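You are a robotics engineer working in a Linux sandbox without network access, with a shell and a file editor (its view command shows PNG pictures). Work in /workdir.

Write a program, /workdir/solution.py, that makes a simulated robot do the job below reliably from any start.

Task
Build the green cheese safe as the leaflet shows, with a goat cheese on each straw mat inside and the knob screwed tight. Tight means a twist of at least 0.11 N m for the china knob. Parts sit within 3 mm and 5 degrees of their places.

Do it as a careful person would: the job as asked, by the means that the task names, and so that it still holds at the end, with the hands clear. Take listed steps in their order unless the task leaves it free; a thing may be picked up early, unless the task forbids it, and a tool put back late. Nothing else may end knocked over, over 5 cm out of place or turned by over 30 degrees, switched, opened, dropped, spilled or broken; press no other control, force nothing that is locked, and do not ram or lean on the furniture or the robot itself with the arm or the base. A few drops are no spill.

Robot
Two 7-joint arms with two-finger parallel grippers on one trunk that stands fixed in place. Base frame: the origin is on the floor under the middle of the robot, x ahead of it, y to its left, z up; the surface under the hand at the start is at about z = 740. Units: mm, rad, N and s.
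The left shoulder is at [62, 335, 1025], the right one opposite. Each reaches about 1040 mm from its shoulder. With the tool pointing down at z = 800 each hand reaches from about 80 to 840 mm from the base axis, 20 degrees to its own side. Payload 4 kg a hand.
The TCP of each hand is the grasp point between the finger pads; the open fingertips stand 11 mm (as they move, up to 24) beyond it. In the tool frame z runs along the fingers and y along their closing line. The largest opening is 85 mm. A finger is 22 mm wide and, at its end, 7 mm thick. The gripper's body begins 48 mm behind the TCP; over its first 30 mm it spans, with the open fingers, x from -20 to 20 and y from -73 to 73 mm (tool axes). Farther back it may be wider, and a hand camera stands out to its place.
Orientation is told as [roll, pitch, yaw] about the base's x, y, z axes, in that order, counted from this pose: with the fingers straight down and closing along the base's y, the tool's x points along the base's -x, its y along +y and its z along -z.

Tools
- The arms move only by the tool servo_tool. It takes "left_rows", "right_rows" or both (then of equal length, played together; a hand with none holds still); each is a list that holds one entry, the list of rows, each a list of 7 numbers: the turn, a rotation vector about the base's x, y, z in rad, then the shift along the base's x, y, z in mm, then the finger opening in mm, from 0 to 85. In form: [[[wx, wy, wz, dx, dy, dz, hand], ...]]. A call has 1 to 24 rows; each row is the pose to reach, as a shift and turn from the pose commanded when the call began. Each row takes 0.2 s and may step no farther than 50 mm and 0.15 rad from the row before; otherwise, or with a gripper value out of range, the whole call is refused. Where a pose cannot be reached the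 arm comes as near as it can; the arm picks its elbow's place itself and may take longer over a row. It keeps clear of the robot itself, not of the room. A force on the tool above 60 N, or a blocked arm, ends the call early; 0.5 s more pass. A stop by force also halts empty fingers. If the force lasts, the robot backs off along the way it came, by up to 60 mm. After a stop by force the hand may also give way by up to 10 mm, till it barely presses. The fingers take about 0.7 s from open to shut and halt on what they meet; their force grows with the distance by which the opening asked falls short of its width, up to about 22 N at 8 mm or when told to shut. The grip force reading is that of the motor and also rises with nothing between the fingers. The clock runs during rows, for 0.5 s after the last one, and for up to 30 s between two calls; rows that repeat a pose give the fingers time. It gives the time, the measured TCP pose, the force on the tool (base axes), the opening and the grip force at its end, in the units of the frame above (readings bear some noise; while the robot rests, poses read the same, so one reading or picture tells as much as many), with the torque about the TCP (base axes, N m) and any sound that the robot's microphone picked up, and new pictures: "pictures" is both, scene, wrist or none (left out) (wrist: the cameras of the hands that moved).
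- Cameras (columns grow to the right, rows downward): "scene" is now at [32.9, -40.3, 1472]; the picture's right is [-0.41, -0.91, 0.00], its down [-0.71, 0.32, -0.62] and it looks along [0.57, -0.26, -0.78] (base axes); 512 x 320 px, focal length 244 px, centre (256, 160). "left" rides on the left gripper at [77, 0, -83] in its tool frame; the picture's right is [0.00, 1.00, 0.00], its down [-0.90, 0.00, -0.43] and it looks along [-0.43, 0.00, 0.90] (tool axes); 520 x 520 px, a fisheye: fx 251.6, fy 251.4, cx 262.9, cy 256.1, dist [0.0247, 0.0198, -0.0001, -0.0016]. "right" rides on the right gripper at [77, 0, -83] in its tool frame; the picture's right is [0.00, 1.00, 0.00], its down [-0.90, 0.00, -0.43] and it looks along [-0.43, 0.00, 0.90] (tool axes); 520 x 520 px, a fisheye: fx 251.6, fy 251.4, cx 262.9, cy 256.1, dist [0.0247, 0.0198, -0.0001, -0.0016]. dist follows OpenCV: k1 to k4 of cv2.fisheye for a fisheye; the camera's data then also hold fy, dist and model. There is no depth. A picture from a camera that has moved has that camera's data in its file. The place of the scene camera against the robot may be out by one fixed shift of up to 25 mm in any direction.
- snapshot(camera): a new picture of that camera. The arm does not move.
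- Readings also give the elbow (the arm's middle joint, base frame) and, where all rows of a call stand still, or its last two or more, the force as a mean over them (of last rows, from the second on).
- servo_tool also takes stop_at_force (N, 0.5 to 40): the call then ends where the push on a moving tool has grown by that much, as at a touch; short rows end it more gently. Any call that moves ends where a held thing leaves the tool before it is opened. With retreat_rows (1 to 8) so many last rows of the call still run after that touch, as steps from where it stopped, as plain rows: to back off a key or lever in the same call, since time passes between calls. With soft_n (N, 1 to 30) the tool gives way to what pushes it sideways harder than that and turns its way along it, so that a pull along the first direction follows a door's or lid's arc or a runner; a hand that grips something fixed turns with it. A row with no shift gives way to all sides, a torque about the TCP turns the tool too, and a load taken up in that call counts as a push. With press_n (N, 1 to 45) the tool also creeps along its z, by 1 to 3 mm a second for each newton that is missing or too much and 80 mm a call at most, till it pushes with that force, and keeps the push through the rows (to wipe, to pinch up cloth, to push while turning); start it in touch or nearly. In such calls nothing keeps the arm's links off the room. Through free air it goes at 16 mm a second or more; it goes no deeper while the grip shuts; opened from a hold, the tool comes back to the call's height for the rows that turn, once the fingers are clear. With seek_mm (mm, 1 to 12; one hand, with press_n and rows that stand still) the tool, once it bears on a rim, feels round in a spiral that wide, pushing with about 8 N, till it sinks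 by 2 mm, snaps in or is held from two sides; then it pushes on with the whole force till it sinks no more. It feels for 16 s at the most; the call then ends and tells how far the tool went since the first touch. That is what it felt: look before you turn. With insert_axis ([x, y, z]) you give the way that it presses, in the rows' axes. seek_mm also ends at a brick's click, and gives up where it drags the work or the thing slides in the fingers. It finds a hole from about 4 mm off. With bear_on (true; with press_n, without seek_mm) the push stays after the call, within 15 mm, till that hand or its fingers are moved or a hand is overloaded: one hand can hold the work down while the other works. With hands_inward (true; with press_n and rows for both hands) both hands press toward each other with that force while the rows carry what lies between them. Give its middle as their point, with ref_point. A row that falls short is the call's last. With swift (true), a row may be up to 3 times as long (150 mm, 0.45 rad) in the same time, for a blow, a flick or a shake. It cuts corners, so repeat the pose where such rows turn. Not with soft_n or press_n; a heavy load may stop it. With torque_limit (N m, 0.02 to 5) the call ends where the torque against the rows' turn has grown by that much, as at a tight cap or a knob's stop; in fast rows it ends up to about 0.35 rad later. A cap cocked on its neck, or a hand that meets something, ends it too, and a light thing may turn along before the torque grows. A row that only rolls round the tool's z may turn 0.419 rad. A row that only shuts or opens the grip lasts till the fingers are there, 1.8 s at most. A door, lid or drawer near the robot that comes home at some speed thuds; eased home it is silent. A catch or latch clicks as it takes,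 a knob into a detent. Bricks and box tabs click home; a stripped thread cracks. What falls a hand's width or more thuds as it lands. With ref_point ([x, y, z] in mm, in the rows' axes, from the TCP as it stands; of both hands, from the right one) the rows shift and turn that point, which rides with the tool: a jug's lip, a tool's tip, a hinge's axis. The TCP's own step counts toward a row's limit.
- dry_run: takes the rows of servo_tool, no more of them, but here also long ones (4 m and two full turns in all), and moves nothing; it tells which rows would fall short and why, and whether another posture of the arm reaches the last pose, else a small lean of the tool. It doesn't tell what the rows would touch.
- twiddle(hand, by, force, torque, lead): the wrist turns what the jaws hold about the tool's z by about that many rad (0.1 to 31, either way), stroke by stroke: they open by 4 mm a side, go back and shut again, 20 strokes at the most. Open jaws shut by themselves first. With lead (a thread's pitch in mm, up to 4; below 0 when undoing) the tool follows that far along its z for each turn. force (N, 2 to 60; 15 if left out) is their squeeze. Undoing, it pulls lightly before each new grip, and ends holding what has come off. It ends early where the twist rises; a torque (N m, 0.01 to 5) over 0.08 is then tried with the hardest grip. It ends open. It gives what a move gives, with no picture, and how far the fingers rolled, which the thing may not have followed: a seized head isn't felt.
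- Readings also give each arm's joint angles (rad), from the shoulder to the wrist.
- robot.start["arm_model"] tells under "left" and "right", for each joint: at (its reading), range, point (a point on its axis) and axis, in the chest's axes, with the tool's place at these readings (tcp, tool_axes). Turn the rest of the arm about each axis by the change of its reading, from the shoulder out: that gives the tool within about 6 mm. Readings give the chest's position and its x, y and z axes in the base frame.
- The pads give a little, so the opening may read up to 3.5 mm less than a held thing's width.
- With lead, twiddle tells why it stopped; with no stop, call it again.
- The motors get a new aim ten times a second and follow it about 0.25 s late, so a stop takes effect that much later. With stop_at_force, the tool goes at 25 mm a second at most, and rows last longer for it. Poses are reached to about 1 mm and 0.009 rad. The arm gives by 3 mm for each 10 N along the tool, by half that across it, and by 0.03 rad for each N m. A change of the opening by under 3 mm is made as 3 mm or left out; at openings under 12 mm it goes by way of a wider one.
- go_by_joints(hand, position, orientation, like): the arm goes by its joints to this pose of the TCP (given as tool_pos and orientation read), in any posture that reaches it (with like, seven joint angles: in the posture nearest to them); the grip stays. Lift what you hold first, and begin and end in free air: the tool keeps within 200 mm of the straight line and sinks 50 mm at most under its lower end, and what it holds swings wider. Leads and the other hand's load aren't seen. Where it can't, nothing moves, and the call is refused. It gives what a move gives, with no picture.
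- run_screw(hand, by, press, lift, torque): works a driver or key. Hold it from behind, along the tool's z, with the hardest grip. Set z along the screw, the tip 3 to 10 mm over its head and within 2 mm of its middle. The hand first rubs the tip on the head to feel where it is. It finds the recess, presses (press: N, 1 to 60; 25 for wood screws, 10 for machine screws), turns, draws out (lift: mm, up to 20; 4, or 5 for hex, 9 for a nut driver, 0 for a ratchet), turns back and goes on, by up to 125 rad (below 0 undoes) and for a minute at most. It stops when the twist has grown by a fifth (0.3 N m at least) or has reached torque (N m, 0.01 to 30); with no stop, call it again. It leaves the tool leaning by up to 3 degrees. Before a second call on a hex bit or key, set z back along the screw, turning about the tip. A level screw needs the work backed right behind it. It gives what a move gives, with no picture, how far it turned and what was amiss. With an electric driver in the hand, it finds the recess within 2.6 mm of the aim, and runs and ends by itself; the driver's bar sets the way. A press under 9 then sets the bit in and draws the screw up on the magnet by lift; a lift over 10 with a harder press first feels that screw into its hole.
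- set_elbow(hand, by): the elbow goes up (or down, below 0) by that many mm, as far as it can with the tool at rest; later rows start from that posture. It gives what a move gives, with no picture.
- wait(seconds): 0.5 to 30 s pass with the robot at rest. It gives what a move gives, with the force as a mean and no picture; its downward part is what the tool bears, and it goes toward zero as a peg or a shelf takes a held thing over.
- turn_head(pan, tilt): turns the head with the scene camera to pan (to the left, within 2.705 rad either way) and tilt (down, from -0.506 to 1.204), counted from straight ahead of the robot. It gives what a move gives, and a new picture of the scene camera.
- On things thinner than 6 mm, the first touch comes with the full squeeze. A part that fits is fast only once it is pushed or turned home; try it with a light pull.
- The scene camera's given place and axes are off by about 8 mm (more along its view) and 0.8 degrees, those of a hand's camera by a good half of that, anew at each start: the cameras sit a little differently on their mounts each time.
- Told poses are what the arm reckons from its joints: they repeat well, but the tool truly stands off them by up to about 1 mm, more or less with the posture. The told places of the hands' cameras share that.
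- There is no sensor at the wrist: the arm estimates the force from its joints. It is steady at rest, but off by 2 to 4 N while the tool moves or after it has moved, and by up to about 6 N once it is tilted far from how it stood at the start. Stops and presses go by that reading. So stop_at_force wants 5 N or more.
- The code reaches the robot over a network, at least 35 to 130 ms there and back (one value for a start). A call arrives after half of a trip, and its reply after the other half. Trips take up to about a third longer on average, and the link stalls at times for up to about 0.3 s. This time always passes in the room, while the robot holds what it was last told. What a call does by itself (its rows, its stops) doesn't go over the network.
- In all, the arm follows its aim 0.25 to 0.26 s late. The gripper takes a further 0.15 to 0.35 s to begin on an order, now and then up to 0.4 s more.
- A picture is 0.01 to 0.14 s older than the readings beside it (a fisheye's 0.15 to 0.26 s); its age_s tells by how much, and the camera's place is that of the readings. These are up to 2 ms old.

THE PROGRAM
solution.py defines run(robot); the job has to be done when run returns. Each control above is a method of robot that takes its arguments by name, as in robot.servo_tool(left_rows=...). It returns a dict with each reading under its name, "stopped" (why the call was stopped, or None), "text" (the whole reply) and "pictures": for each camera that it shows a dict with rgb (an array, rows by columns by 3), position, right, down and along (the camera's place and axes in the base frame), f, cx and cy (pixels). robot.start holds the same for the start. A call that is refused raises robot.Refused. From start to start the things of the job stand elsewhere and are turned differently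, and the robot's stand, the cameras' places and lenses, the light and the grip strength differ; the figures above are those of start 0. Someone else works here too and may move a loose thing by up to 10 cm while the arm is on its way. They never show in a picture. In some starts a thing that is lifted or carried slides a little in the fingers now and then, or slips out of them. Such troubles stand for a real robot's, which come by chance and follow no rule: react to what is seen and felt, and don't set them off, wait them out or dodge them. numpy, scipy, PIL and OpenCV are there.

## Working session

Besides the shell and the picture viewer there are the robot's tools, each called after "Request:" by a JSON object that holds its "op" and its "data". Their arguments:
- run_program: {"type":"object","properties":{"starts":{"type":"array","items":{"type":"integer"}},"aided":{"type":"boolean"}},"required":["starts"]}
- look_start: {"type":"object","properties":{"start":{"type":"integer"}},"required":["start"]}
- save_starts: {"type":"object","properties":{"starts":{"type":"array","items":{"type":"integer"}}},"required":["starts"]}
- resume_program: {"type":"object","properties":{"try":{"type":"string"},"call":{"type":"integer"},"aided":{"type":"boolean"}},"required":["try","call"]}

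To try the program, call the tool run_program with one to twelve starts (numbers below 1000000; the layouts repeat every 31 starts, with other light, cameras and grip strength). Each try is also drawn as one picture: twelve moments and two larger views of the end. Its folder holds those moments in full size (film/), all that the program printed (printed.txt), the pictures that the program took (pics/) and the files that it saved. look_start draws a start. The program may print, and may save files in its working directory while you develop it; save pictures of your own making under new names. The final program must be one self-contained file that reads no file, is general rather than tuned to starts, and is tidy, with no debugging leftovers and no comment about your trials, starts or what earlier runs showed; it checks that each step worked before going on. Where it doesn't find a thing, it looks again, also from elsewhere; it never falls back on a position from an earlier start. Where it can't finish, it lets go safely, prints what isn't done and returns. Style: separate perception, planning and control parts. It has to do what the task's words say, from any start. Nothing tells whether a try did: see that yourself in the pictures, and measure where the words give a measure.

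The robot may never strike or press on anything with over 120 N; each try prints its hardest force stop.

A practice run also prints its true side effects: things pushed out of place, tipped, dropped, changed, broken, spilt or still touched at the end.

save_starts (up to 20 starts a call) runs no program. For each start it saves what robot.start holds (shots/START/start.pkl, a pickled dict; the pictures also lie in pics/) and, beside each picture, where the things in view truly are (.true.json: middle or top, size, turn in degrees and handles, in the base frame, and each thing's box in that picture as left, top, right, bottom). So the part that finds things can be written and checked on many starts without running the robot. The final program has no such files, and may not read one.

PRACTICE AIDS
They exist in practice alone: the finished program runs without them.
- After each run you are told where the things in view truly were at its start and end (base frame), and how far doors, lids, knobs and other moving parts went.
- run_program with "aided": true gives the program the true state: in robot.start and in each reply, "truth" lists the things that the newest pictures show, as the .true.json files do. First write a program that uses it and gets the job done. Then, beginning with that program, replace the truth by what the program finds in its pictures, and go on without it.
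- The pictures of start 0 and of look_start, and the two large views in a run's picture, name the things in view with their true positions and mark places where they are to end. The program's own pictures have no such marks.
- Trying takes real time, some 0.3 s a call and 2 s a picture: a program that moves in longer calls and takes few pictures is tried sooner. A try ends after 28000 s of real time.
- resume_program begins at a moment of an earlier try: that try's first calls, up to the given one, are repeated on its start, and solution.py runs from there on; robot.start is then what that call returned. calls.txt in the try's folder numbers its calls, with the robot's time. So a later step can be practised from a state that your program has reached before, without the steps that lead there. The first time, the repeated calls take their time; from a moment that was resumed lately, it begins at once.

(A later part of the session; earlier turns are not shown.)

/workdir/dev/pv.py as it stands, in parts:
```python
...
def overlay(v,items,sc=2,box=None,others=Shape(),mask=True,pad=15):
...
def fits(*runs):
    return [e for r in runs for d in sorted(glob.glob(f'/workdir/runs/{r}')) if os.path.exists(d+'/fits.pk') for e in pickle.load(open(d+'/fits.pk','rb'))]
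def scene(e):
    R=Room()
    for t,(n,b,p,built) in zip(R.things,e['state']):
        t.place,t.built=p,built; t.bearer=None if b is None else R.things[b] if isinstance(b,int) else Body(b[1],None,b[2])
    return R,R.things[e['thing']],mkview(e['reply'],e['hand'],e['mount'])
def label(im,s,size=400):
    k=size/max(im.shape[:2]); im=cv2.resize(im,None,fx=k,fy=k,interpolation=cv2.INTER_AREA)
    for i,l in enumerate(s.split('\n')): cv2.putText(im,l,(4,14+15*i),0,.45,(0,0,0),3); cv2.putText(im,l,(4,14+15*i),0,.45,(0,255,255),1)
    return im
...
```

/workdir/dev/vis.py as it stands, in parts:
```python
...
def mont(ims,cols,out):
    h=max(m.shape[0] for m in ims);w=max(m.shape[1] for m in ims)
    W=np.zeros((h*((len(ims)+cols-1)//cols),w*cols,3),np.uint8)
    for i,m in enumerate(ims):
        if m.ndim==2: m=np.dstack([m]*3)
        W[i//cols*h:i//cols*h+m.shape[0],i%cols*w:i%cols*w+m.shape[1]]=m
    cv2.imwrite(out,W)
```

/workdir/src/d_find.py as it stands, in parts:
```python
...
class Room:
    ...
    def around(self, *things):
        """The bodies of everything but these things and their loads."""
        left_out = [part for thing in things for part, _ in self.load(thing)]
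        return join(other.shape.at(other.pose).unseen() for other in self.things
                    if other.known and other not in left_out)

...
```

```bash
cd /workdir; cat src/f_ctrl.py
```

```text
# =====================================================================================
# Control
# =====================================================================================

WIDE_OPEN = 85.0
CALL_ROWS = 22
EMPTY_STEP, LOADED_STEP, SLOW_STEP = 45.0, 28.0, 5.0
USUAL_JOINTS = [-0.5, 0.44, -0.74, 1.54, 0.3, 1.28, 2.71]


class Hitch(Exception):
    """A step did not go as planned; it may be tried again after a new look."""


class Hand(Body):
    """A gripper with its camera. `aim` is the opening last asked of it, `thing` what it holds."""

    def __init__(self, name, side):
        super().__init__(name)
        self.arm, self.mount = Arm(side), np.zeros(6)
        self.aim, self.thing = WIDE_OPEN, None
        self.opening = self.squeeze = self.joints = None

    def read(self, reply):
        turn = Rotation.from_euler("xyz", reply[f"{self.name}_orientation"]).as_matrix()
        self.place = frame(reply[f"{self.name}_tool_pos"], turn @ TOOL_DOWN)
        self.opening, self.squeeze = reply[f"{self.name}_gripper_width"], reply[f"{self.name}_finger_force"]
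        self.joints = reply[f"{self.name}_joint angles"]

    def station(self, x, y, z, yaw=0.0, lean=0.0):
        """A pose given for the left hand, mirrored for the right one."""
        return tool_pose(x, self.arm.side * y, z, self.arm.side * yaw, lean)

    def rows(self, poses):
        rows, last = [], np.zeros(3)
        for pose in poses:
            turn = turn_between(self.pose, pose)
            if turn @ last < -1:
                turn *= 1 - 2 * np.pi / np.linalg.norm(turn)
            rows.append([*map(float, turn), *map(float, pose[:3, 3] - self.pose[:3, 3]), float(self.aim)])
            last = turn
        return [rows]


class Rig:
    """The robot's two hands, moved by poses."""

    def __init__(self, robot):
        self.robot, self.hands = robot, [Hand("left", 1), Hand("right", -1)]
        self.take(robot.start)

    def take(self, reply):
        self.reply = reply
        for hand in self.hands:
            hand.read(reply)
        return reply

    def view(self, hand):
        """What the hand's camera showed at the end of the last call."""
        return View(self.reply["pictures"][hand.name], hand.pose, hand.opening, hand.mount)

    def can_follow(self, hand, legs):
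        poses = [pose for leg in legs for pose in paced(leg, 200, 0.9)][:24]
        try:
            reply = self.robot.dry_run(**{f"{hand.name}_rows": hand.rows(poses)})
        except self.robot.Refused as refusal:
            note("dry refused", refusal)  #DEV
            return True
        note("dry", hand.name, len(poses), reply["text"][:300] if reply.get(f"{hand.name} hand would fall short") else "ok")  #DEV
        return not reply.get(f"{hand.name} hand would fall short")

    def play(self, paths, look=False, **options):
        """Runs each hand through its poses; tells whether they got to the end unstopped."""
        count = max(map(len, paths.values())) + 2 * look
        paths = {hand: path + path[-1:] * (count - len(path)) for hand, path in paths.items()}
        for first in range(0, count, CALL_ROWS):
            rows = {f"{hand.name}_rows": hand.rows(path[first:first + CALL_ROWS]) for hand, path in paths.items()}
            pictures = {"pictures": "wrist"} if look and first + CALL_ROWS >= count else {}
            reply = self.take(self.robot.servo_tool(**rows, **pictures, **options))
            if "out of reach" in reply["text"]:
                note("short", reply["text"][-400:])  #DEV
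                raise Hitch("a pose was out of reach")
            if reply["stopped"]:
                note("stopped", reply["stopped"])  #DEV
                return False
        return True

    def follow(self, paths, look=False):
        if not self.play(paths, look):
            raise Hitch(self.reply["stopped"])

    def straight(self, hand, pose, step=LOADED_STEP, look=False):
        self.follow({hand: paced([hand.pose, pose], step)}, look)

    def feel(self, hand, poses, force):
        """Moves slowly through the poses till the hand meets a force; tells whether it went all the way."""
        path = [pose for leg in zip([hand.pose] + poses, poses) for pose in paced(leg, SLOW_STEP, 0.03)]
        return self.play({hand: path}, stop_at_force=force)

    def fingers(self, hand, *openings):
        rows = [[0.0] * 6 + [float(opening)] for opening in openings]
        hand.aim = openings[-1]
        self.take(self.robot.servo_tool(**{f"{hand.name}_rows": [rows]}))

    def unwind(self, hand, pose):
        """Brings an arm whose wrist or shoulder stands the other way round into its usual posture."""
        if hand.joints[1] < 0 or hand.joints[6] < 0:
            self.straight(hand, pose, EMPTY_STEP)
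            angles = Rotation.from_matrix(pose[:3, :3] @ TOOL_DOWN).as_euler("xyz")
            self.take(self.robot.go_by_joints(hand=hand.name, position=pose[:3, 3].tolist(),
                                              orientation=angles.tolist(), like=USUAL_JOINTS))
            note("unwound", hand.name, hand.joints, self.reply["stopped"])  #DEV


# Stations (x, y, z, yaw, lean) from which the hands' cameras see the table, and at which an idle hand waits.
OVERVIEW = [(500, 330, 1010, 0.15, 0), (580, 300, 985, 0.15, 0.3), (540, 125, 990, 0, 0)]
TURNED_VIEWS = [(520, 200, 960, 1.6, 0), (490, 170, 960, 2.9, 0)]
FURTHER_VIEWS = [(600, 440, 985, 0.3, 0.35), (430, 200, 1010, 0, 0), (600, 130, 985, 0, 0.2)]
WAITING = (420, 440, 1040, 0.4, 0)
CHEESE_SQUEEZE = (1.5, 5.5)
SEATED = 4.0
KNOB_TORQUE, KNOB_PITCH = 0.16, 1.0


class Worker:
    """The skills: looking, taking, setting in, drawing the floor near, screwing."""

    def __init__(self, robot):
        self.rig, self.room = Rig(robot), Room()
        self.hands = self.rig.hands
        self.planner = Planner(self.room, self.hands, self.rig.can_follow)

    def travel(self, goals, opening=None, look=False):
        """Takes hands over all that is in the way to their poses."""
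        paths = {}
        for hand, pose in goals.items():
            legs = self.planner.way(hand, pose, opening or hand.aim)
            if not legs:
                raise Hitch(f"the {hand.name} hand has no free way")
            step = LOADED_STEP if hand.thing else EMPTY_STEP
            paths[hand], hand.aim = [pose for leg in legs for pose in paced(leg, step)], opening or hand.aim
        self.rig.follow(paths, look)

    def stand_by(self, hands):
        goals = {hand: hand.station(*WAITING) for hand in hands if distance(hand.pose, hand.station(*WAITING)) > 30}
        if goals:
            self.travel(goals)

    def tour(self, stations):
        """The views of the empty hands from these stations."""
        self.stand_by([hand for hand in self.hands if hand.thing])
        hands, views = [hand for hand in self.hands if not hand.thing], []
        for station in stations:
            self.travel({hand: hand.station(*station) for hand in hands}, WIDE_OPEN, look=True)
            views += [self.rig.view(hand) for hand in hands]
        return views

    def survey(self, views=None):
        """Finds all things anew, looking from elsewhere too for those that don't show."""
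        views = views or self.tour(OVERVIEW)
        lost = self.room.update(views)
        if lost:
            further = self.tour(FURTHER_VIEWS)
            lost = self.room.update(further + views) and self.room.update(further + self.tour(OVERVIEW))
        note("survey", [thing.name for thing in lost], self.room)  #DEV
        return lost

    def get_ready(self):
        """Measures the cameras' mounts on the roof and the floor, and finds the things."""
        for hand in self.hands:
            self.rig.unwind(hand, hand.station(*WAITING))
        for stations in (OVERVIEW, OVERVIEW[::-1], FURTHER_VIEWS):
            views = self.tour(stations + TURNED_VIEWS)
            plates = self.room.find_plates(views)
            if all([calibrate([view for view in views if view.mount is hand.mount], plates) for hand in self.hands]):
                break
        self.survey(views)

    def look_at(self, thing, hand):
        """The thing's pose in the hand's latest picture."""
        seen = self.room.sight(thing, self.rig.view(hand))
        if seen is None:
            raise Hitch(f"the {thing.root.name} is not where it was")
        return seen

    def grasp(self, hand, thing, grip):
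        """Brings the hand over the thing, looks, goes down round it and shuts."""
        hold = HOLDS[thing.name]
        self.stand_by([other for other in self.hands if other is not hand])
        self.travel({hand: raised(thing.pose @ grip, hold.rise)}, hold.opening, look=True)
        seen = self.look_at(thing.bearer or thing, hand)
        if thing.bearer and not self.room.settle(thing, self.rig.view(hand), seen, (1.5, 1.5, 0.5, 0, 0, 0.01)):
            raise Hitch(f"the {thing.name} is not in the {thing.bearer.name}")
        tool = thing.pose @ grip
        note("grasp", thing.name, thing)  #DEV
        if not self.rig.feel(hand, [raised(tool, hold.rise), tool], 10):
            raise Hitch(f"the fingers met something on their way to the {thing.name}")
        if thing.name == "cheese":
            self.pinch(hand, hold.width)
        else:
            self.rig.fingers(hand, 0)
        note("gripped", hand.opening, hand.squeeze)  #DEV
        if abs(hand.opening - hold.width) > 3:
            self.rig.fingers(hand, hold.opening)
            raise Hitch(f"the fingers did not shut on the {thing.name}")

    def pinch(self, hand, width):
        """Shuts on something soft just so far that it is held and not dented."""
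        aim = width - 1.1
        for _ in range(4):
            self.rig.fingers(hand, width + 4, aim, aim)
            note("pinch", aim, hand.opening, hand.squeeze)  #DEV
            if CHEESE_SQUEEZE[0] <= hand.squeeze <= CHEESE_SQUEEZE[1]:
                return
            aim += 0.5 if hand.squeeze > CHEESE_SQUEEZE[1] else -0.5

    def take(self, move):
        hand, thing = move.hand, move.thing
        self.grasp(hand, thing, move.grip)
        pose = thing.pose
        hand.thing, thing.built = thing, False
        thing.put(pose, hand)
        self.rig.straight(hand, raised(hand.pose, 22), 7)

    def line_up(self, hand, bearer, place):
        """Holds the part over its place, as the hand's camera sees the two; gives the place's pose."""
        thing, hover = hand.thing, HOLDS[hand.thing.name].hover
        for _ in range(3):
            if not self.room.sight_held(thing, self.rig.view(hand)):
                raise Hitch(f"the {thing.name} does not show in the hand")
            goal = place
            if bearer and thing is self.room.roof:
                goal = bearer.pose @ place
            elif bearer:
                seen = self.look_at(bearer, hand) @ place
                goal = levelled(seen, seen[2, 3])
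            note("line up", thing.name, (inverse(goal) @ thing.pose)[:3, 3], turn_between(goal, thing.pose), thing)  #DEV
            if distance(goal, thing.pose) < 4 and np.linalg.norm(turn_between(goal, thing.pose)) < 0.06:
                break
            self.rig.straight(hand, raised(goal, hover) @ inverse(thing.place), 12, look=True)
        return goal

    def lower(self, hand, goal):
        """Feels the part down into its place; gives the height at which it stands over that."""
        thing = hand.thing
        tool = goal @ inverse(thing.place)
        over = raised(tool, HOLDS[thing.name].hover)
        if thing.name == "cheese":
            self.rig.feel(hand, [over, raised(tool, 0.5)], 7)
        elif not self.rig.feel(hand, [over, over, raised(tool, -2)], 8) and thing.name != "knob":
            if thing.pose[2, 3] - goal[2, 3] > SEATED:
                self.rig.feel(hand, [raised(tool, -2)], 13)
        note("lowered", (inverse(goal) @ thing.pose)[:3, 3], self.rig.reply[hand.name + "_contact_force"])  #DEV
        return thing.pose[2, 3] - goal[2, 3]

    def set_in(self, hand, bearer, place):
        """Carries the held part to its place on the bearer, or on the table, and lowers it into that."""
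        thing, hold = hand.thing, HOLDS[hand.thing.name]
        self.stand_by([other for other in self.hands if other is not hand])
        over = raised(bearer.pose @ place if bearer else place, hold.hover) @ inverse(thing.place)
        if bearer and thing is self.room.roof:
            self.travel({hand: shifted(over, 150 * unit(over[:3, 0] * (1, 1, 0)))}, look=True)
            self.look_at(bearer, hand)
            over = raised(bearer.pose @ place, hold.hover) @ inverse(thing.place)
        self.travel({hand: over}, look=True)
        allowed = SEATED + (STUD_TOP - BOSS_TOP if thing is self.room.knob and bearer else 0)
        for _ in range(3):
            goal = self.line_up(hand, bearer, place)
            if self.lower(hand, goal) < allowed:
                return
            self.rig.straight(hand, raised(goal, hold.hover) @ inverse(thing.place), 12, look=True)
        raise Hitch(f"the {thing.name} does not go in")

    def let_go(self, hand, bearer, place):
        """Opens the hand, backs it off and takes a picture."""
        thing, hold = hand.thing, HOLDS[hand.thing.name]
        self.rig.fingers(hand, hold.opening)
        hand.thing, thing.bearer, thing.place = None, bearer, place
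        self.rig.straight(hand, raised(hand.pose, hold.rise), 20, look=True)

    def check(self, hand, thing, place):
        """Marks a part as built if the picture shows it in its place."""
        seen = self.look_at(thing.bearer, hand)
        shows = self.room.settle(thing, self.rig.view(hand), seen, (3, 3, 0.5, 0, 0, 0) if thing.name in ROUND
                                 else (1, 1, 0.5, 0, 0, 0.01))
        thing.built = shows and distance(thing.place, place) < 2.2
        note("check", thing.name, thing.built, distance(thing.place, place), thing)  #DEV
        if not shows:
            raise Hitch(f"the {thing.name} does not show in its place")

    def draw_near(self, post):
        """Slides the floor within reach by a post that stands in it, with the fingers closing along the pull."""
        shift, hold = self.planner.pull(), HOLDS["post"]
        note("pull", shift, self.planner.shortfall(self.room.floor.pose))  #DEV
        options = []
        for hand in self.hands:
            grips = stances(hand.arm, "post", post.pose, self.planner.relief(post), hold.rise, upright=True)
            for (yaw, _), (cost, _) in grips.items():
                grip = tool_pose(0, 0, hold.height - 10, yaw)
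                tool = post.pose @ grip
                if abs(tool[:3, 1] @ shift) > 15 and hand.arm.slack(raised(shifted(tool, shift), hold.rise)) > 0:
                    options.append((cost + distance(hand.pose, tool) / 100, hand, grip))
        if options:
            _, hand, grip = min(options, key=lambda option: option[0])
            self.grasp(hand, post, grip)
            start = hand.pose
            self.rig.feel(hand, [shifted(start, shift + 7 * unit(shift)), shifted(start, shift + 2 * unit(shift))], 14)
            self.rig.fingers(hand, hold.opening)
            self.room.floor.put(shifted(self.room.floor.pose, (hand.pose - start)[:3, 3] * (1, 1, 0)))
            self.rig.straight(hand, raised(hand.pose, hold.rise + 10), 20, look=True)
            self.look_at(post, hand)

    def screw(self, hand):
        """Turns the knob down on its stud till the twist has risen twice running; tells whether it did."""
        knob, roof, hold = self.room.knob, self.room.roof, HOLDS["knob"]
        hand.thing, knob.bearer, knob.place = None, roof, raised(KNOB_PLACE, 5)
        tight = 0
        for _ in range(9):
            reply = self.rig.take(self.rig.robot.twiddle(hand=hand.name, by=12.5, force=20, lead=KNOB_PITCH,
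                                                         torque=KNOB_TORQUE))
            rolled = reply.get("fingers rolled", 0)
            note("twiddle", reply["stopped"], rolled, reply.get("strokes"), hand.pose[:3, 3], tilt_of(hand.pose), hand.opening)  #DEV
            rose = "twist" in (reply["stopped"] or "")
            if rose and tight and rolled < 0.5:
                break
            tight, hand.aim = rose, hold.opening
            self.rig.straight(hand, hand.pose, look=True)
            seen = self.look_at(roof, hand)
            fit = self.room.fit(knob, [self.rig.view(hand)], seen @ knob.place, (0.5, 0.5, 4, 0, 0, 0))
            note("knob", fit.quality, fit.count, (inverse(seen) @ fit.pose)[:3, 3], fit.doubt, knob)  #DEV
            knob.place = flat(0, 0, max(BOSS_TOP, (inverse(seen) @ fit.pose)[2, 3]))
            self.rig.straight(hand, tool_pose(*(seen @ knob.place)[:3, 3] + hold.height * UP, hand.arm.heading(hand.pose)[0]))
        else:
            tight = False
        hand.aim = hold.opening
        self.rig.straight(hand, raised(hand.pose, hold.rise), 20, look=True)
        return tight
```

```bash
cd /workdir; cat src/g_job.py dev/devtail.py dev/build.py dev/rp.py dev/pv.py dev/t17.py
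```

```text
# =====================================================================================
# The job
# =====================================================================================

SPARE_TRIES = 6
FAR_OUT = 30.0


class Unfinished(Exception):
    """A step could not be done."""


class Job:
    """The leaflet's steps, in their order."""

    def __init__(self, robot):
        self.worker = Worker(robot)
        self.room, self.planner, self.hands = self.worker.room, self.worker.planner, self.worker.hands
        self.pulls = 0

    def build(self):
        room = self.room
        self.worker.get_ready()
        self.fill(room.cheeses, room.floor, MAT_PLACES)
        self.fill(room.posts, room.floor, POST_PLACES)
        self.fill(room.panels, room.floor, PANEL_PLACES)
        self.fill([room.roof], room.floor, [ROOF_PLACE])
        self.fill([room.knob], room.roof, [KNOB_PLACE])

    def fill(self, parts, bearer, places):
        """Sets a part into each of the places; after a hitch it looks round and tries again."""
        hitch = None
        for _ in range(len(parts) + SPARE_TRIES):
            free = [place for place in places
                    if not any(part.built and distance(part.place, place) < 5 for part in parts)]
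            if not free:
                return
            try:
                if hitch:
                    self.worker.survey()
                    hitch = None
                self.add([part for part in parts if not part.built and part.known], bearer, free)
            except (Hitch, self.worker.rig.robot.Refused) as trouble:
                hitch = trouble
                print(f"Looking again: {hitch}")
        if not all(part.built for part in parts):
            raise Unfinished(hitch or f"no {parts[0].name} came to lie well")

    def add(self, parts, bearer, free):
        """Brings one part to the farthest free place, or, if the floor is too far out, first draws that near."""
        worker, room = self.worker, self.room
        if not parts or not bearer.known:
            raise Hitch(f"a part for the {bearer.name}, or the {bearer.name} itself, was not found")
        arm = min(self.hands, key=lambda hand: np.linalg.norm(hand.arm.wrist(parts[0].pose))).arm
        free = sorted(free, key=lambda place: -np.linalg.norm(arm.wrist(bearer.pose @ place)))
        if (parts[0].name in ("post", "panel") and self.pulls < 2 and room.holder.known
                and self.planner.shortfall(room.floor.pose) > FAR_OUT and np.linalg.norm(self.planner.pull()) > 15):
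            handles = [post for post in room.posts if post.built]
            if handles and not any(hand.thing for hand in self.hands):
                self.pulls += 1
                return worker.draw_near(min(handles, key=lambda post: np.linalg.norm(arm.wrist(post.pose))))
            free.reverse()
        hand, place = self.fetch(parts, bearer, free[0])
        part = hand.thing
        worker.set_in(hand, bearer, place)
        if part is room.knob:
            part.built = worker.screw(hand)
        else:
            worker.let_go(hand, bearer, place)
            worker.check(hand, part, place)

    def fetch(self, parts, bearer, place):
        """Gets a part into a hand that can set it in; gives that hand, and the place as turned for its grip."""
        worker, planner = self.worker, self.planner
        upright = parts[0] is self.room.knob
        for hand in self.hands:
            if hand.thing:
                goal = planner.placing(hand, bearer.pose @ place)
                if goal is None:
                    raise Hitch(f"the {hand.thing.name} cannot be set in as it is held")
                return hand, inverse(bearer.pose) @ goal
        move = planner.move(parts, bearer.pose @ place, upright)
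        if not move and parts[0].name in ("cheese", "roof", "knob"):
            relay = planner.relay(parts[0], bearer.pose @ place, upright)
            note("relay", relay and relay.place[:3, 3])  #DEV
            if relay:
                worker.take(relay)
                worker.set_in(relay.hand, None, relay.place)
                worker.let_go(relay.hand, None, relay.place)
                worker.look_at(relay.thing, relay.hand)
                move = planner.move(parts, bearer.pose @ place, upright)
        if not move:
            raise Hitch(f"no grip takes a {parts[0].name} to its place")
        note("move", move.thing.name, move.hand.name, move.cost, np.degrees(np.pi - tilt_of(move.grip)), move.place[:3, 3])  #DEV
        place = inverse(bearer.pose) @ move.place
        worker.take(move)
        return move.hand, place

    def wind_up(self):
        self.worker.stand_by(self.hands)


def run(robot):
    job = Job(robot)
    try:
        job.build()
        print("The cheese safe is built and its knob is tight.")
    except Unfinished as trouble:
        print(f"Not done: {trouble}")
    job.wind_up()


# ---- development wrapper ----
import pickle as _pk, time as _tm, traceback as _tb
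_DEV = {"t": 0.0, "n": 0, "truth": [], "file": None}
_NAMES = {'floor':'cheese safe floor','roof':'cheese safe roof','cheese':'goat cheese','knob':'china knob','post':'grooved post','panel':'gauze panel','holder':'post holder','rack':'panel holder','leaflet':'cheese safe leaflet'}
_MID = {'floor':14,'roof':28.5,'cheese':16,'knob':17,'post':50,'panel':49.5,'holder':10,'rack':12,'leaflet':132}
def _fmt(a):
    if isinstance(a, Room): return ' '.join(_fmt(t) for t in a.things if not t.bearer)
    if isinstance(a, Thing):
        if not a.known: return f'<{a.name} ?>'
        c = carry(a.pose, (96 * (a.name == 'leaflet'), 0, _MID[a.name])); s = '<%s %.0f,%.0f,%.0f' % (a.name, *c)
        T = [t for t in _DEV['truth'] if t['name'] == _NAMES[a.name]]
        if T:
            u = min(T, key=lambda u: np.linalg.norm(c - u['centre'])); per = {'post':360,'floor':180,'panel':180}.get(a.name, 90)
            s += ' err %.1f,%.1f,%.1f' % tuple(c - u['centre']) + ('' if a.name in ROUND else ' y%.0f' % wrap(np.degrees(yaw_of(a.pose)) - u['yaw'], per)) + ' t%d' % u['tilt']
        return s + '>'
    if isinstance(a, (float, np.floating)): return '%.3f' % a if abs(a) < .1 else '%.2f' % a if abs(a) < 10 else '%.1f' % a
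    if isinstance(a, (np.ndarray, list, tuple)): return '[' + ' '.join(_fmt(x) for x in a) + ']'
    return str(a)
def note(*a):
    line = '%d %.0fs ' % (_DEV['n'], _DEV['t']) + ' '.join(_fmt(x) for x in a)
    if _DEV['file']: _DEV['file'].write(line + '\n'); _DEV['file'].flush()
    elif _DEV.get('echo'): print(line)
class _Recorder:
    def __init__(s, robot):
        s._r = robot; s.start = robot.start; s.Refused = robot.Refused; s._f = open('log.pk', 'wb'); s._keep('start', {}, robot.start)
    def _keep(s, name, args, reply):
        _pk.dump((name, args, reply), s._f); s._f.flush()
    def __getattr__(s, name):
        def call(**args):
            _DEV['n'] += 1
            try: reply = getattr(s._r, name)(**args)
            except s.Refused as e:
                s._keep(name, args, str(e)); note('REFUSED', name, e); raise
            s._keep(name, args, dict(reply)); _DEV['t'] = reply.get('time_s', _DEV['t'])
            if reply.get('truth'): _DEV['truth'] = reply['truth']
            if 'sound' in reply.get('text', '') or 'heard' in reply.get('text', ''): note('SOUND', [l for l in reply['text'].split('\n') if 'sound' in l or 'heard' in l])
            return reply
        return call
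_run = run
_print = print
def print(*a):
    _print(*a)
    if _DEV['file']: note('PRINT', *a)
def run(robot):
    _DEV['file'] = open('notes.txt', 'w')
    try: _run(_Recorder(robot))
    except Exception:
        note('CRASH', _tb.format_exc()); raise
    finally: _print('time', _DEV['t'], 'calls', _DEV['n'], 'cpu', round(_tm.process_time()))
import glob,sys,re
s=''.join(open(f).read().rstrip('\n')+'\n\n\n' for f in sorted(glob.glob('/workdir/src/*.py'))).rstrip('\n')+'\n'
if 'dev' in sys.argv: s+=open('/workdir/dev/devtail.py').read()
else: s=''.join(l for l in s.splitlines(True) if not l.rstrip().endswith('#DEV'))
compile(s,'solution.py','exec'); open('/workdir/solution.py','w').write(s); print(len(s.splitlines()),'lines')
"""Replays a run with its own solution.py; collects every near fit (kind, view, shape, start pose, others, result)."""
import sys,pickle,os,types,io,contextlib
import numpy as np
def records(run):
    with open(f'/workdir/runs/{run}/log.pk','rb') as f:
        while True:
            try: yield pickle.load(f)
            except EOFError: return
class End(BaseException): pass
class Fake:
    class Refused(Exception): pass
    def __init__(s,run,g): s.it=records(run); s.start=next(s.it)[2]; s.g=g; s.last=s.start
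    def __getattr__(s,name):
        def call(**a):
            try: n,args,r=next(s.it)
            except StopIteration: raise End()
            assert n==name,(n,name)
            s.g['_DEV']['n']+=1
            if isinstance(r,str): raise s.Refused(r)
            s.g['_DEV']['t']=r.get('time_s',0)
            if r.get('truth'): s.g['_DEV']['truth']=r['truth']
            s.last=r; return r
        return call
def collect(run):
    g={'__name__':'sol'}; exec(compile(open(f'/workdir/runs/{run}/solution.py').read(),'sol','exec'),g); out=[]; fk=Fake(run,g); R=g['Room']
    def state(room): return [(t.name,None if t.bearer is None else room.things.index(t.bearer) if t.bearer in room.things else ('hand',t.bearer.name,t.bearer.pose.copy()),None if t.place is None else t.place.copy(),t.built) for t in room.things]
    def wrapm(name):
        f=getattr(R,name)
        def w(self,thing,view,*a,**k):
            hand=[h for h in('left','right') if h in fk.last.get('pictures',{}) and np.allclose(fk.last['pictures'][h]['position'],view.told[:3,3])][0]
            e=dict(kind=name,run=run,n=g['_DEV']['n'],thing=self.things.index(thing),name=thing.name,state=state(self),args=a,hand=hand,mount=view.mount.copy(),reply={k:v for k,v in fk.last.items()})
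            r=f(self,thing,view,*a,**k); e['result']=r; out.append(e); return r
        setattr(R,name,w)
    for m in('sight','settle','sight_held'): wrapm(m)
    try:
        with contextlib.redirect_stdout(io.StringIO()): g['_run'](fk)
    except End: pass
    except Exception as e: print('replay ended',repr(e))
    pickle.dump(out,open(f'/workdir/runs/{run}/fits.pk','wb')); return out
if __name__=='__main__':
    for r in sys.argv[1:]: print(r,len(collect(r)),flush=True)
import sys,pickle,glob,json,os
sys.path.insert(0,'/workdir/dev')
note=lambda *a:None
for f in sorted(glob.glob('/workdir/src/*.py')): exec(compile(open(f).read(),f,'exec'))
from vis import mont
from reach import things
np.set_printoptions(precision=2,suppress=True,linewidth=170)
D=np.radians
CAM=frame((77,0,-83),Rotation.from_matrix(np.array([[0,1,0],[-.9026,0,-.4305],[-.4305,0,.9026]]).T).as_matrix())
def mkview(r,h,mount,opening=None):
    p=r['pictures'][h]
    if h+'_tool_pos' in r:
        tool=frame(r[h+'_tool_pos'],Rotation.from_euler('xyz',r[h+'_orientation']).as_matrix()@TOOL_DOWN); w=r[h+'_gripper_width']
    else:
        tool=frame(p['position'],Rotation.from_matrix(np.column_stack([p['right'],p['down'],p['along']])).as_matrix())@inverse(CAM); w=opening or 85
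    v=View(p,tool,w,mount); v.raw=p['rgb']; return v
def pk(f,mount,opening=None):
    r=pickle.load(open(f,'rb')); return mkview(r,list(r['pictures'])[0],mount,opening)
def overlay(v,items,sc=2,box=None,others=Shape(),mask=True,pad=15):
    im=cv2.resize(v.raw[:,:,::-1],None,fx=sc,fy=sc,interpolation=cv2.INTER_CUBIC); P=[]
    if mask:
        cs,_=cv2.findContours(cv2.resize(v.clear,None,fx=sc,fy=sc,interpolation=cv2.INTER_NEAREST),cv2.RETR_LIST,cv2.CHAIN_APPROX_NONE); cv2.drawContours(im,cs,-1,(255,120,0),1)
    for shape,pose in items:
        runs,cr=visible_runs(v,shape,pose,others)
        if not len(runs): continue
        a=v.project(carry(pose,runs[:,MIDDLE]-runs[:,SPAN]*.6)); b=v.project(carry(pose,runs[:,MIDDLE]+runs[:,SPAN]*.6)); P.append(a)
        for p,q,c in zip(a,b,cr): cv2.line(im,tuple((((p+.5)*sc-.5)*16).astype(int)),tuple((((q+.5)*sc-.5)*16).astype(int)),(255,0,0) if c else (255,0,255),1,cv2.LINE_AA,4)
    if box=='auto' and P:
        P=np.vstack(P); box=np.clip(np.r_[P.min(0)-pad,P.max(0)+pad],0,520).astype(int)
    if box is not None and not isinstance(box,str): im=im[int(box[1]*sc):int(box[3]*sc),int(box[0]*sc):int(box[2]*sc)]
    return im[::-1,::-1].copy()
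def rectv(v,o,u,w,half,res=6,grid=5):
    hx,hy=half; a=np.arange(-hx*res,hx*res+1)/res; b=np.arange(-hy*res,hy*res+1)/res; A,B=np.meshgrid(a,b)
    X=np.array(o,float)+A[...,None]*np.array(u)+B[...,None]*np.array(w)
    im=cv2.remap(v.raw,v.project(X).astype(np.float32),None,cv2.INTER_CUBIC)[:,:,::-1].copy()
    for x in range(-(int(hx)//grid)*grid,int(hx)+1,grid):
        for y in range(-(int(hy)//grid)*grid,int(hy)+1,grid): cv2.circle(im,(int((x+hx)*res),int((y+hy)*res)),1,(255,0,255) if x and y else (0,0,255),-1)
    return im
def load(s,run='009'):
    L=pickle.load(open(f'/workdir/runs/{run}_start{s}/log.pkl','rb')); return L
def truths(L):
    T={}
    for tag,r in L:
        if tag.startswith('p_'): break
        for t in r.get('truth',[]): T[(t['name'],tuple(t['centre']))]=t
    G={}
    for (n,c),t in T.items(): G.setdefault(n,[]).append(t)
    return G
def tp(t,z=740): return flat(*t['centre'][:2],z,D(t['yaw']))
STARTS=(51,41,61,36,58,45,38,42,55,34)
def fits(*runs):
    return [e for r in runs for d in sorted(glob.glob(f'/workdir/runs/{r}')) if os.path.exists(d+'/fits.pk') for e in pickle.load(open(d+'/fits.pk','rb'))]
def scene(e):
    R=Room()
    for t,(n,b,p,built) in zip(R.things,e['state']):
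        t.place,t.built=p,built; t.bearer=None if b is None else R.things[b] if isinstance(b,int) else Body(b[1],None,b[2])
    return R,R.things[e['thing']],mkview(e['reply'],e['hand'],e['mount'])
def label(im,s,size=400):
    k=size/max(im.shape[:2]); im=cv2.resize(im,None,fx=k,fy=k,interpolation=cv2.INTER_AREA)
    for i,l in enumerate(s.split('\n')): cv2.putText(im,l,(4,14+15*i),0,.45,(0,0,0),3); cv2.putText(im,l,(4,14+15*i),0,.45,(0,255,255),1)
    return im
def matchpic(v,shape,pose,others,sc=3,pad=25):
    im=overlay(v,[],sc=sc)[::-1,::-1].copy(); m=Match(v,shape,pose,others,2)
    if not len(m.points): return im[::-1,::-1].copy()
    P=v.project(carry(pose,m.points)); good=m.weight*np.exp(-.5*m.misses(pose)**2)
    for p,g,o in zip(P,good,m.outline): cv2.circle(im,tuple(((p+.5)*sc-.5).round().astype(int)),3 if o else 2,((0,200,0) if g>.6 else (0,220,255) if g>.3 else (0,0,255)) if o else (255,0,0),-1)
    b=np.clip(np.r_[P.min(0)-pad,P.max(0)+pad],0,520).astype(int)*sc
    return im[b[1]:b[3],b[0]:b[2]][::-1,::-1].copy()
from pv import *
import pv
kind,name=sys.argv[1:3]; ims=[]; seen={}
for e in fits(*sys.argv[3:]):
    if e['kind']!=kind or e['name']!=name: continue
    seen[e['run']]=seen.get(e['run'],0)+1
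    if seen[e['run']]>int(os.environ.get('N',3)): continue
    R,t,v=scene(e); N=[]; pv.note=lambda *a:N.append(a)
    r=getattr(R,kind)(t,v,*e['args']); a=N[-1]
    tt=t.root if kind=='sight' else t
    ims.append(label(matchpic(v,R.whole(tt),tt.pose,R.around(tt)),'%s #%d q%.2f n%d\n%s'%(e['run'][4:],e['n'],a[2],a[3],a[4].round(2)),330))
mont(ims[:24],6,'/workdir/v/a.png')
```

```bash
cd /workdir; ls runs | tr '\n' ' '; ls runs/010_*/fits.pk; for r in runs/010_*; do echo $r; grep -E "pinch|PRINT" $r/notes.txt | cut -c1-130 | head -12; done 2>&1 | head -120
```

```text
002_start1 004_start1 005_start1 006_start1 007_start10 007_start15 007_start20 008_start1 009_start34 009_start36 009_start38 009_start41 009_start42 009_start45 009_start51 009_start55 009_start58 009_start61 010_start62 010_start63 010_start64 010_start67 010_start70 010_start76 010_start82 010_start89 runs/010_start62/fits.pk
runs/010_start63/fits.pk
runs/010_start64/fits.pk
runs/010_start67/fits.pk
runs/010_start70/fits.pk
runs/010_start76/fits.pk
runs/010_start82/fits.pk
runs/010_start89/fits.pk
runs/010_start62
10 51s PRINT Looking again: the cheese is not where it was
54 75s pinch 48.2 49.1 2.40
57 82s PRINT Looking again: the cheese does not show in the hand
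73 119s pinch 48.2 49.6 3.30
75 124s PRINT Looking again: the cheese does not show in the hand
83 148s PRINT Looking again: the cheese does not show in the hand
91 172s PRINT Looking again: the cheese does not show in the hand
99 195s PRINT Looking again: the cheese does not show in the hand
107 218s PRINT Looking again: the cheese does not show in the hand
107 218s PRINT Not done: the cheese does not show in the hand
runs/010_start63
8 31s PRINT Looking again: the cheese is not where it was
16 51s pinch 48.2 49.7 2.80
21 61s PRINT Looking again: the cheese does not show in its place
28 76s PRINT Looking again: the cheese is not in the floor
35 90s PRINT Looking again: the cheese is not in the floor
42 104s PRINT Looking again: the cheese is not in the floor
49 119s PRINT Looking again: the cheese is not in the floor
56 133s PRINT Looking again: the cheese is not in the floor
63 148s PRINT Looking again: the cheese is not in the floor
63 148s PRINT Not done: the cheese is not in the floor
runs/010_start64
10 34s pinch 48.2 49.1 1.30
11 35s pinch 47.7 49.1 1.90
21 56s pinch 48.2 48.8 20.5
22 57s pinch 48.7 49.7 2.20
24 63s PRINT Looking again: the cheese does not show in the hand
32 86s PRINT Looking again: the cheese does not show in the hand
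40 108s PRINT Looking again: the cheese does not show in the hand
48 131s PRINT Looking again: the cheese does not show in the hand
56 154s PRINT Looking again: the cheese does not show in the hand
64 177s PRINT Looking again: the cheese does not show in the hand
72 200s PRINT Looking again: the cheese does not show in the hand
72 200s PRINT Not done: the cheese does not show in the hand
runs/010_start67
10 36s pinch 48.2 49.2 2.20
12 41s PRINT Looking again: the cheese does not show in the hand
27 78s pinch 48.2 49.5 1.20
28 82s pinch 47.7 49.2 10.2
29 83s pinch 48.2 49.2 3.20
31 90s PRINT Looking again: the cheese does not show in the hand
63 166s PRINT Looking again: the post does not show in the hand
104 257s PRINT Looking again: the panel does not show in the hand
112 279s PRINT Looking again: the panel does not show in the hand
120 301s PRINT Looking again: the panel does not show in the hand
128 323s PRINT Looking again: the panel does not show in the hand
136 344s PRINT Looking again: the panel does not show in the hand
runs/010_start70
11 36s pinch 48.2 49.3 9.30
12 38s pinch 48.7 49.6 1.50
22 61s pinch 48.2 49.6 2.00
43 72s PRINT Looking again: no grip takes a post to its place
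72 140s PRINT Looking again: the post does not show in the hand
80 161s PRINT Looking again: the post does not show in the hand
87 182s PRINT Looking again: the post does not show in the hand
94 202s PRINT Looking again: the post does not show in the hand
101 224s PRINT Looking again: the post does not show in the hand
109 245s PRINT Looking again: the post does not show in the hand
116 265s PRINT Looking again: the post does not show in the hand
116 265s PRINT Not done: the post does not show in the hand
runs/010_start76
11 37s pinch 48.2 49.2 3.00
16 46s PRINT Looking again: the cheese does not show in its place
24 67s pinch 48.2 49.6 3.00
26 72s PRINT Looking again: the cheese does not show in the hand
34 96s PRINT Looking again: the cheese does not show in the hand
42 118s PRINT Looking again: the cheese does not show in the hand
50 141s PRINT Looking again: the cheese does not show in the hand
58 165s PRINT Looking again: the cheese does not show in the hand
66 187s PRINT Looking again: the cheese does not show in the hand
74 212s PRINT Looking again: the cheese does not show in the hand
74 212s PRINT Not done: the cheese does not show in the hand
runs/010_start82
11 34s pinch 48.2 49.2 2.00
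20 51s pinch 48.2 49.2 1.30
21 53s pinch 47.7 50.1 2.20
76 173s PRINT Looking again: the panel does not show in the hand
82 192s PRINT Looking again: the panel does not show in the hand
88 211s PRINT Looking again: the panel does not show in the hand
94 230s PRINT Looking again: the panel does not show in the hand
106 266s PRINT Looking again: the panel does not show in the hand
118 300s PRINT Looking again: the panel does not show in the hand
130 335s PRINT Looking again: the panel does not show in the hand
142 370s PRINT Looking again: the panel does not show in the hand
154 406s PRINT Looking again: the panel does not show in the hand
runs/010_start89
14 46s pinch 48.2 49.2 2.80
19 54s PRINT Looking again: the cheese does not show in its place
25 70s PRINT Looking again: the cheese is not in the floor
31 86s PRINT Looking again: the cheese is not in the floor
39 105s pinch 48.2 49.2 3.30
44 113s PRINT Looking again: the cheese does not show in its place
50 128s PRINT Looking again: the cheese is not in the floor
56 143s PRINT Looking again: the cheese is not in the floor
62 158s PRINT Looking again: the cheese is not in the floor
68 173s PRINT Looking again: the cheese is not in the floor
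68 173s PRINT Not done: the cheese is not in the floor
```

View /workdir/start0/pics/000_scene.png

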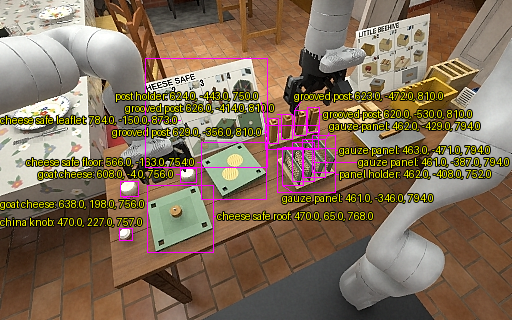

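```bash
cd /workdir/dev; cat > t18.py <<'E'
from pv import *
kind,name=sys.argv[1:3]; ims=[]; seen={}
for e in fits(*sys.argv[3:]):
    if e['kind']!=kind or e['name']!=name: continue
    seen[e['run']]=seen.get(e['run'],0)+1
    if seen[e['run']]>int(os.environ.get('N',1)): continue
    R,t,v=scene(e)
    pose=t.pose if kind!='settle' else e['args'][0]@t.place
    ims.append(label(overlay(v,[(t.shape,pose)],sc=3,box='auto',others=R.around(t),pad=int(os.environ.get('P',50))),'%s #%d'%(e['run'][4:],e['n']),int(os.environ.get('S',480))))
mont(ims[:12],4,'/workdir/v/a.png')
E
python3 t18.py sight_held cheese '010*'; cp ../v/a.png ../v/a1.png; N=2 python3 t18.py sight_held panel '010*'; cp ../v/a.png ../v/a2.png;  N=3 python3 t18.py sight_held post '010*'; cp ../v/a.png ../v/a3.png
```

```text
(no output)
```

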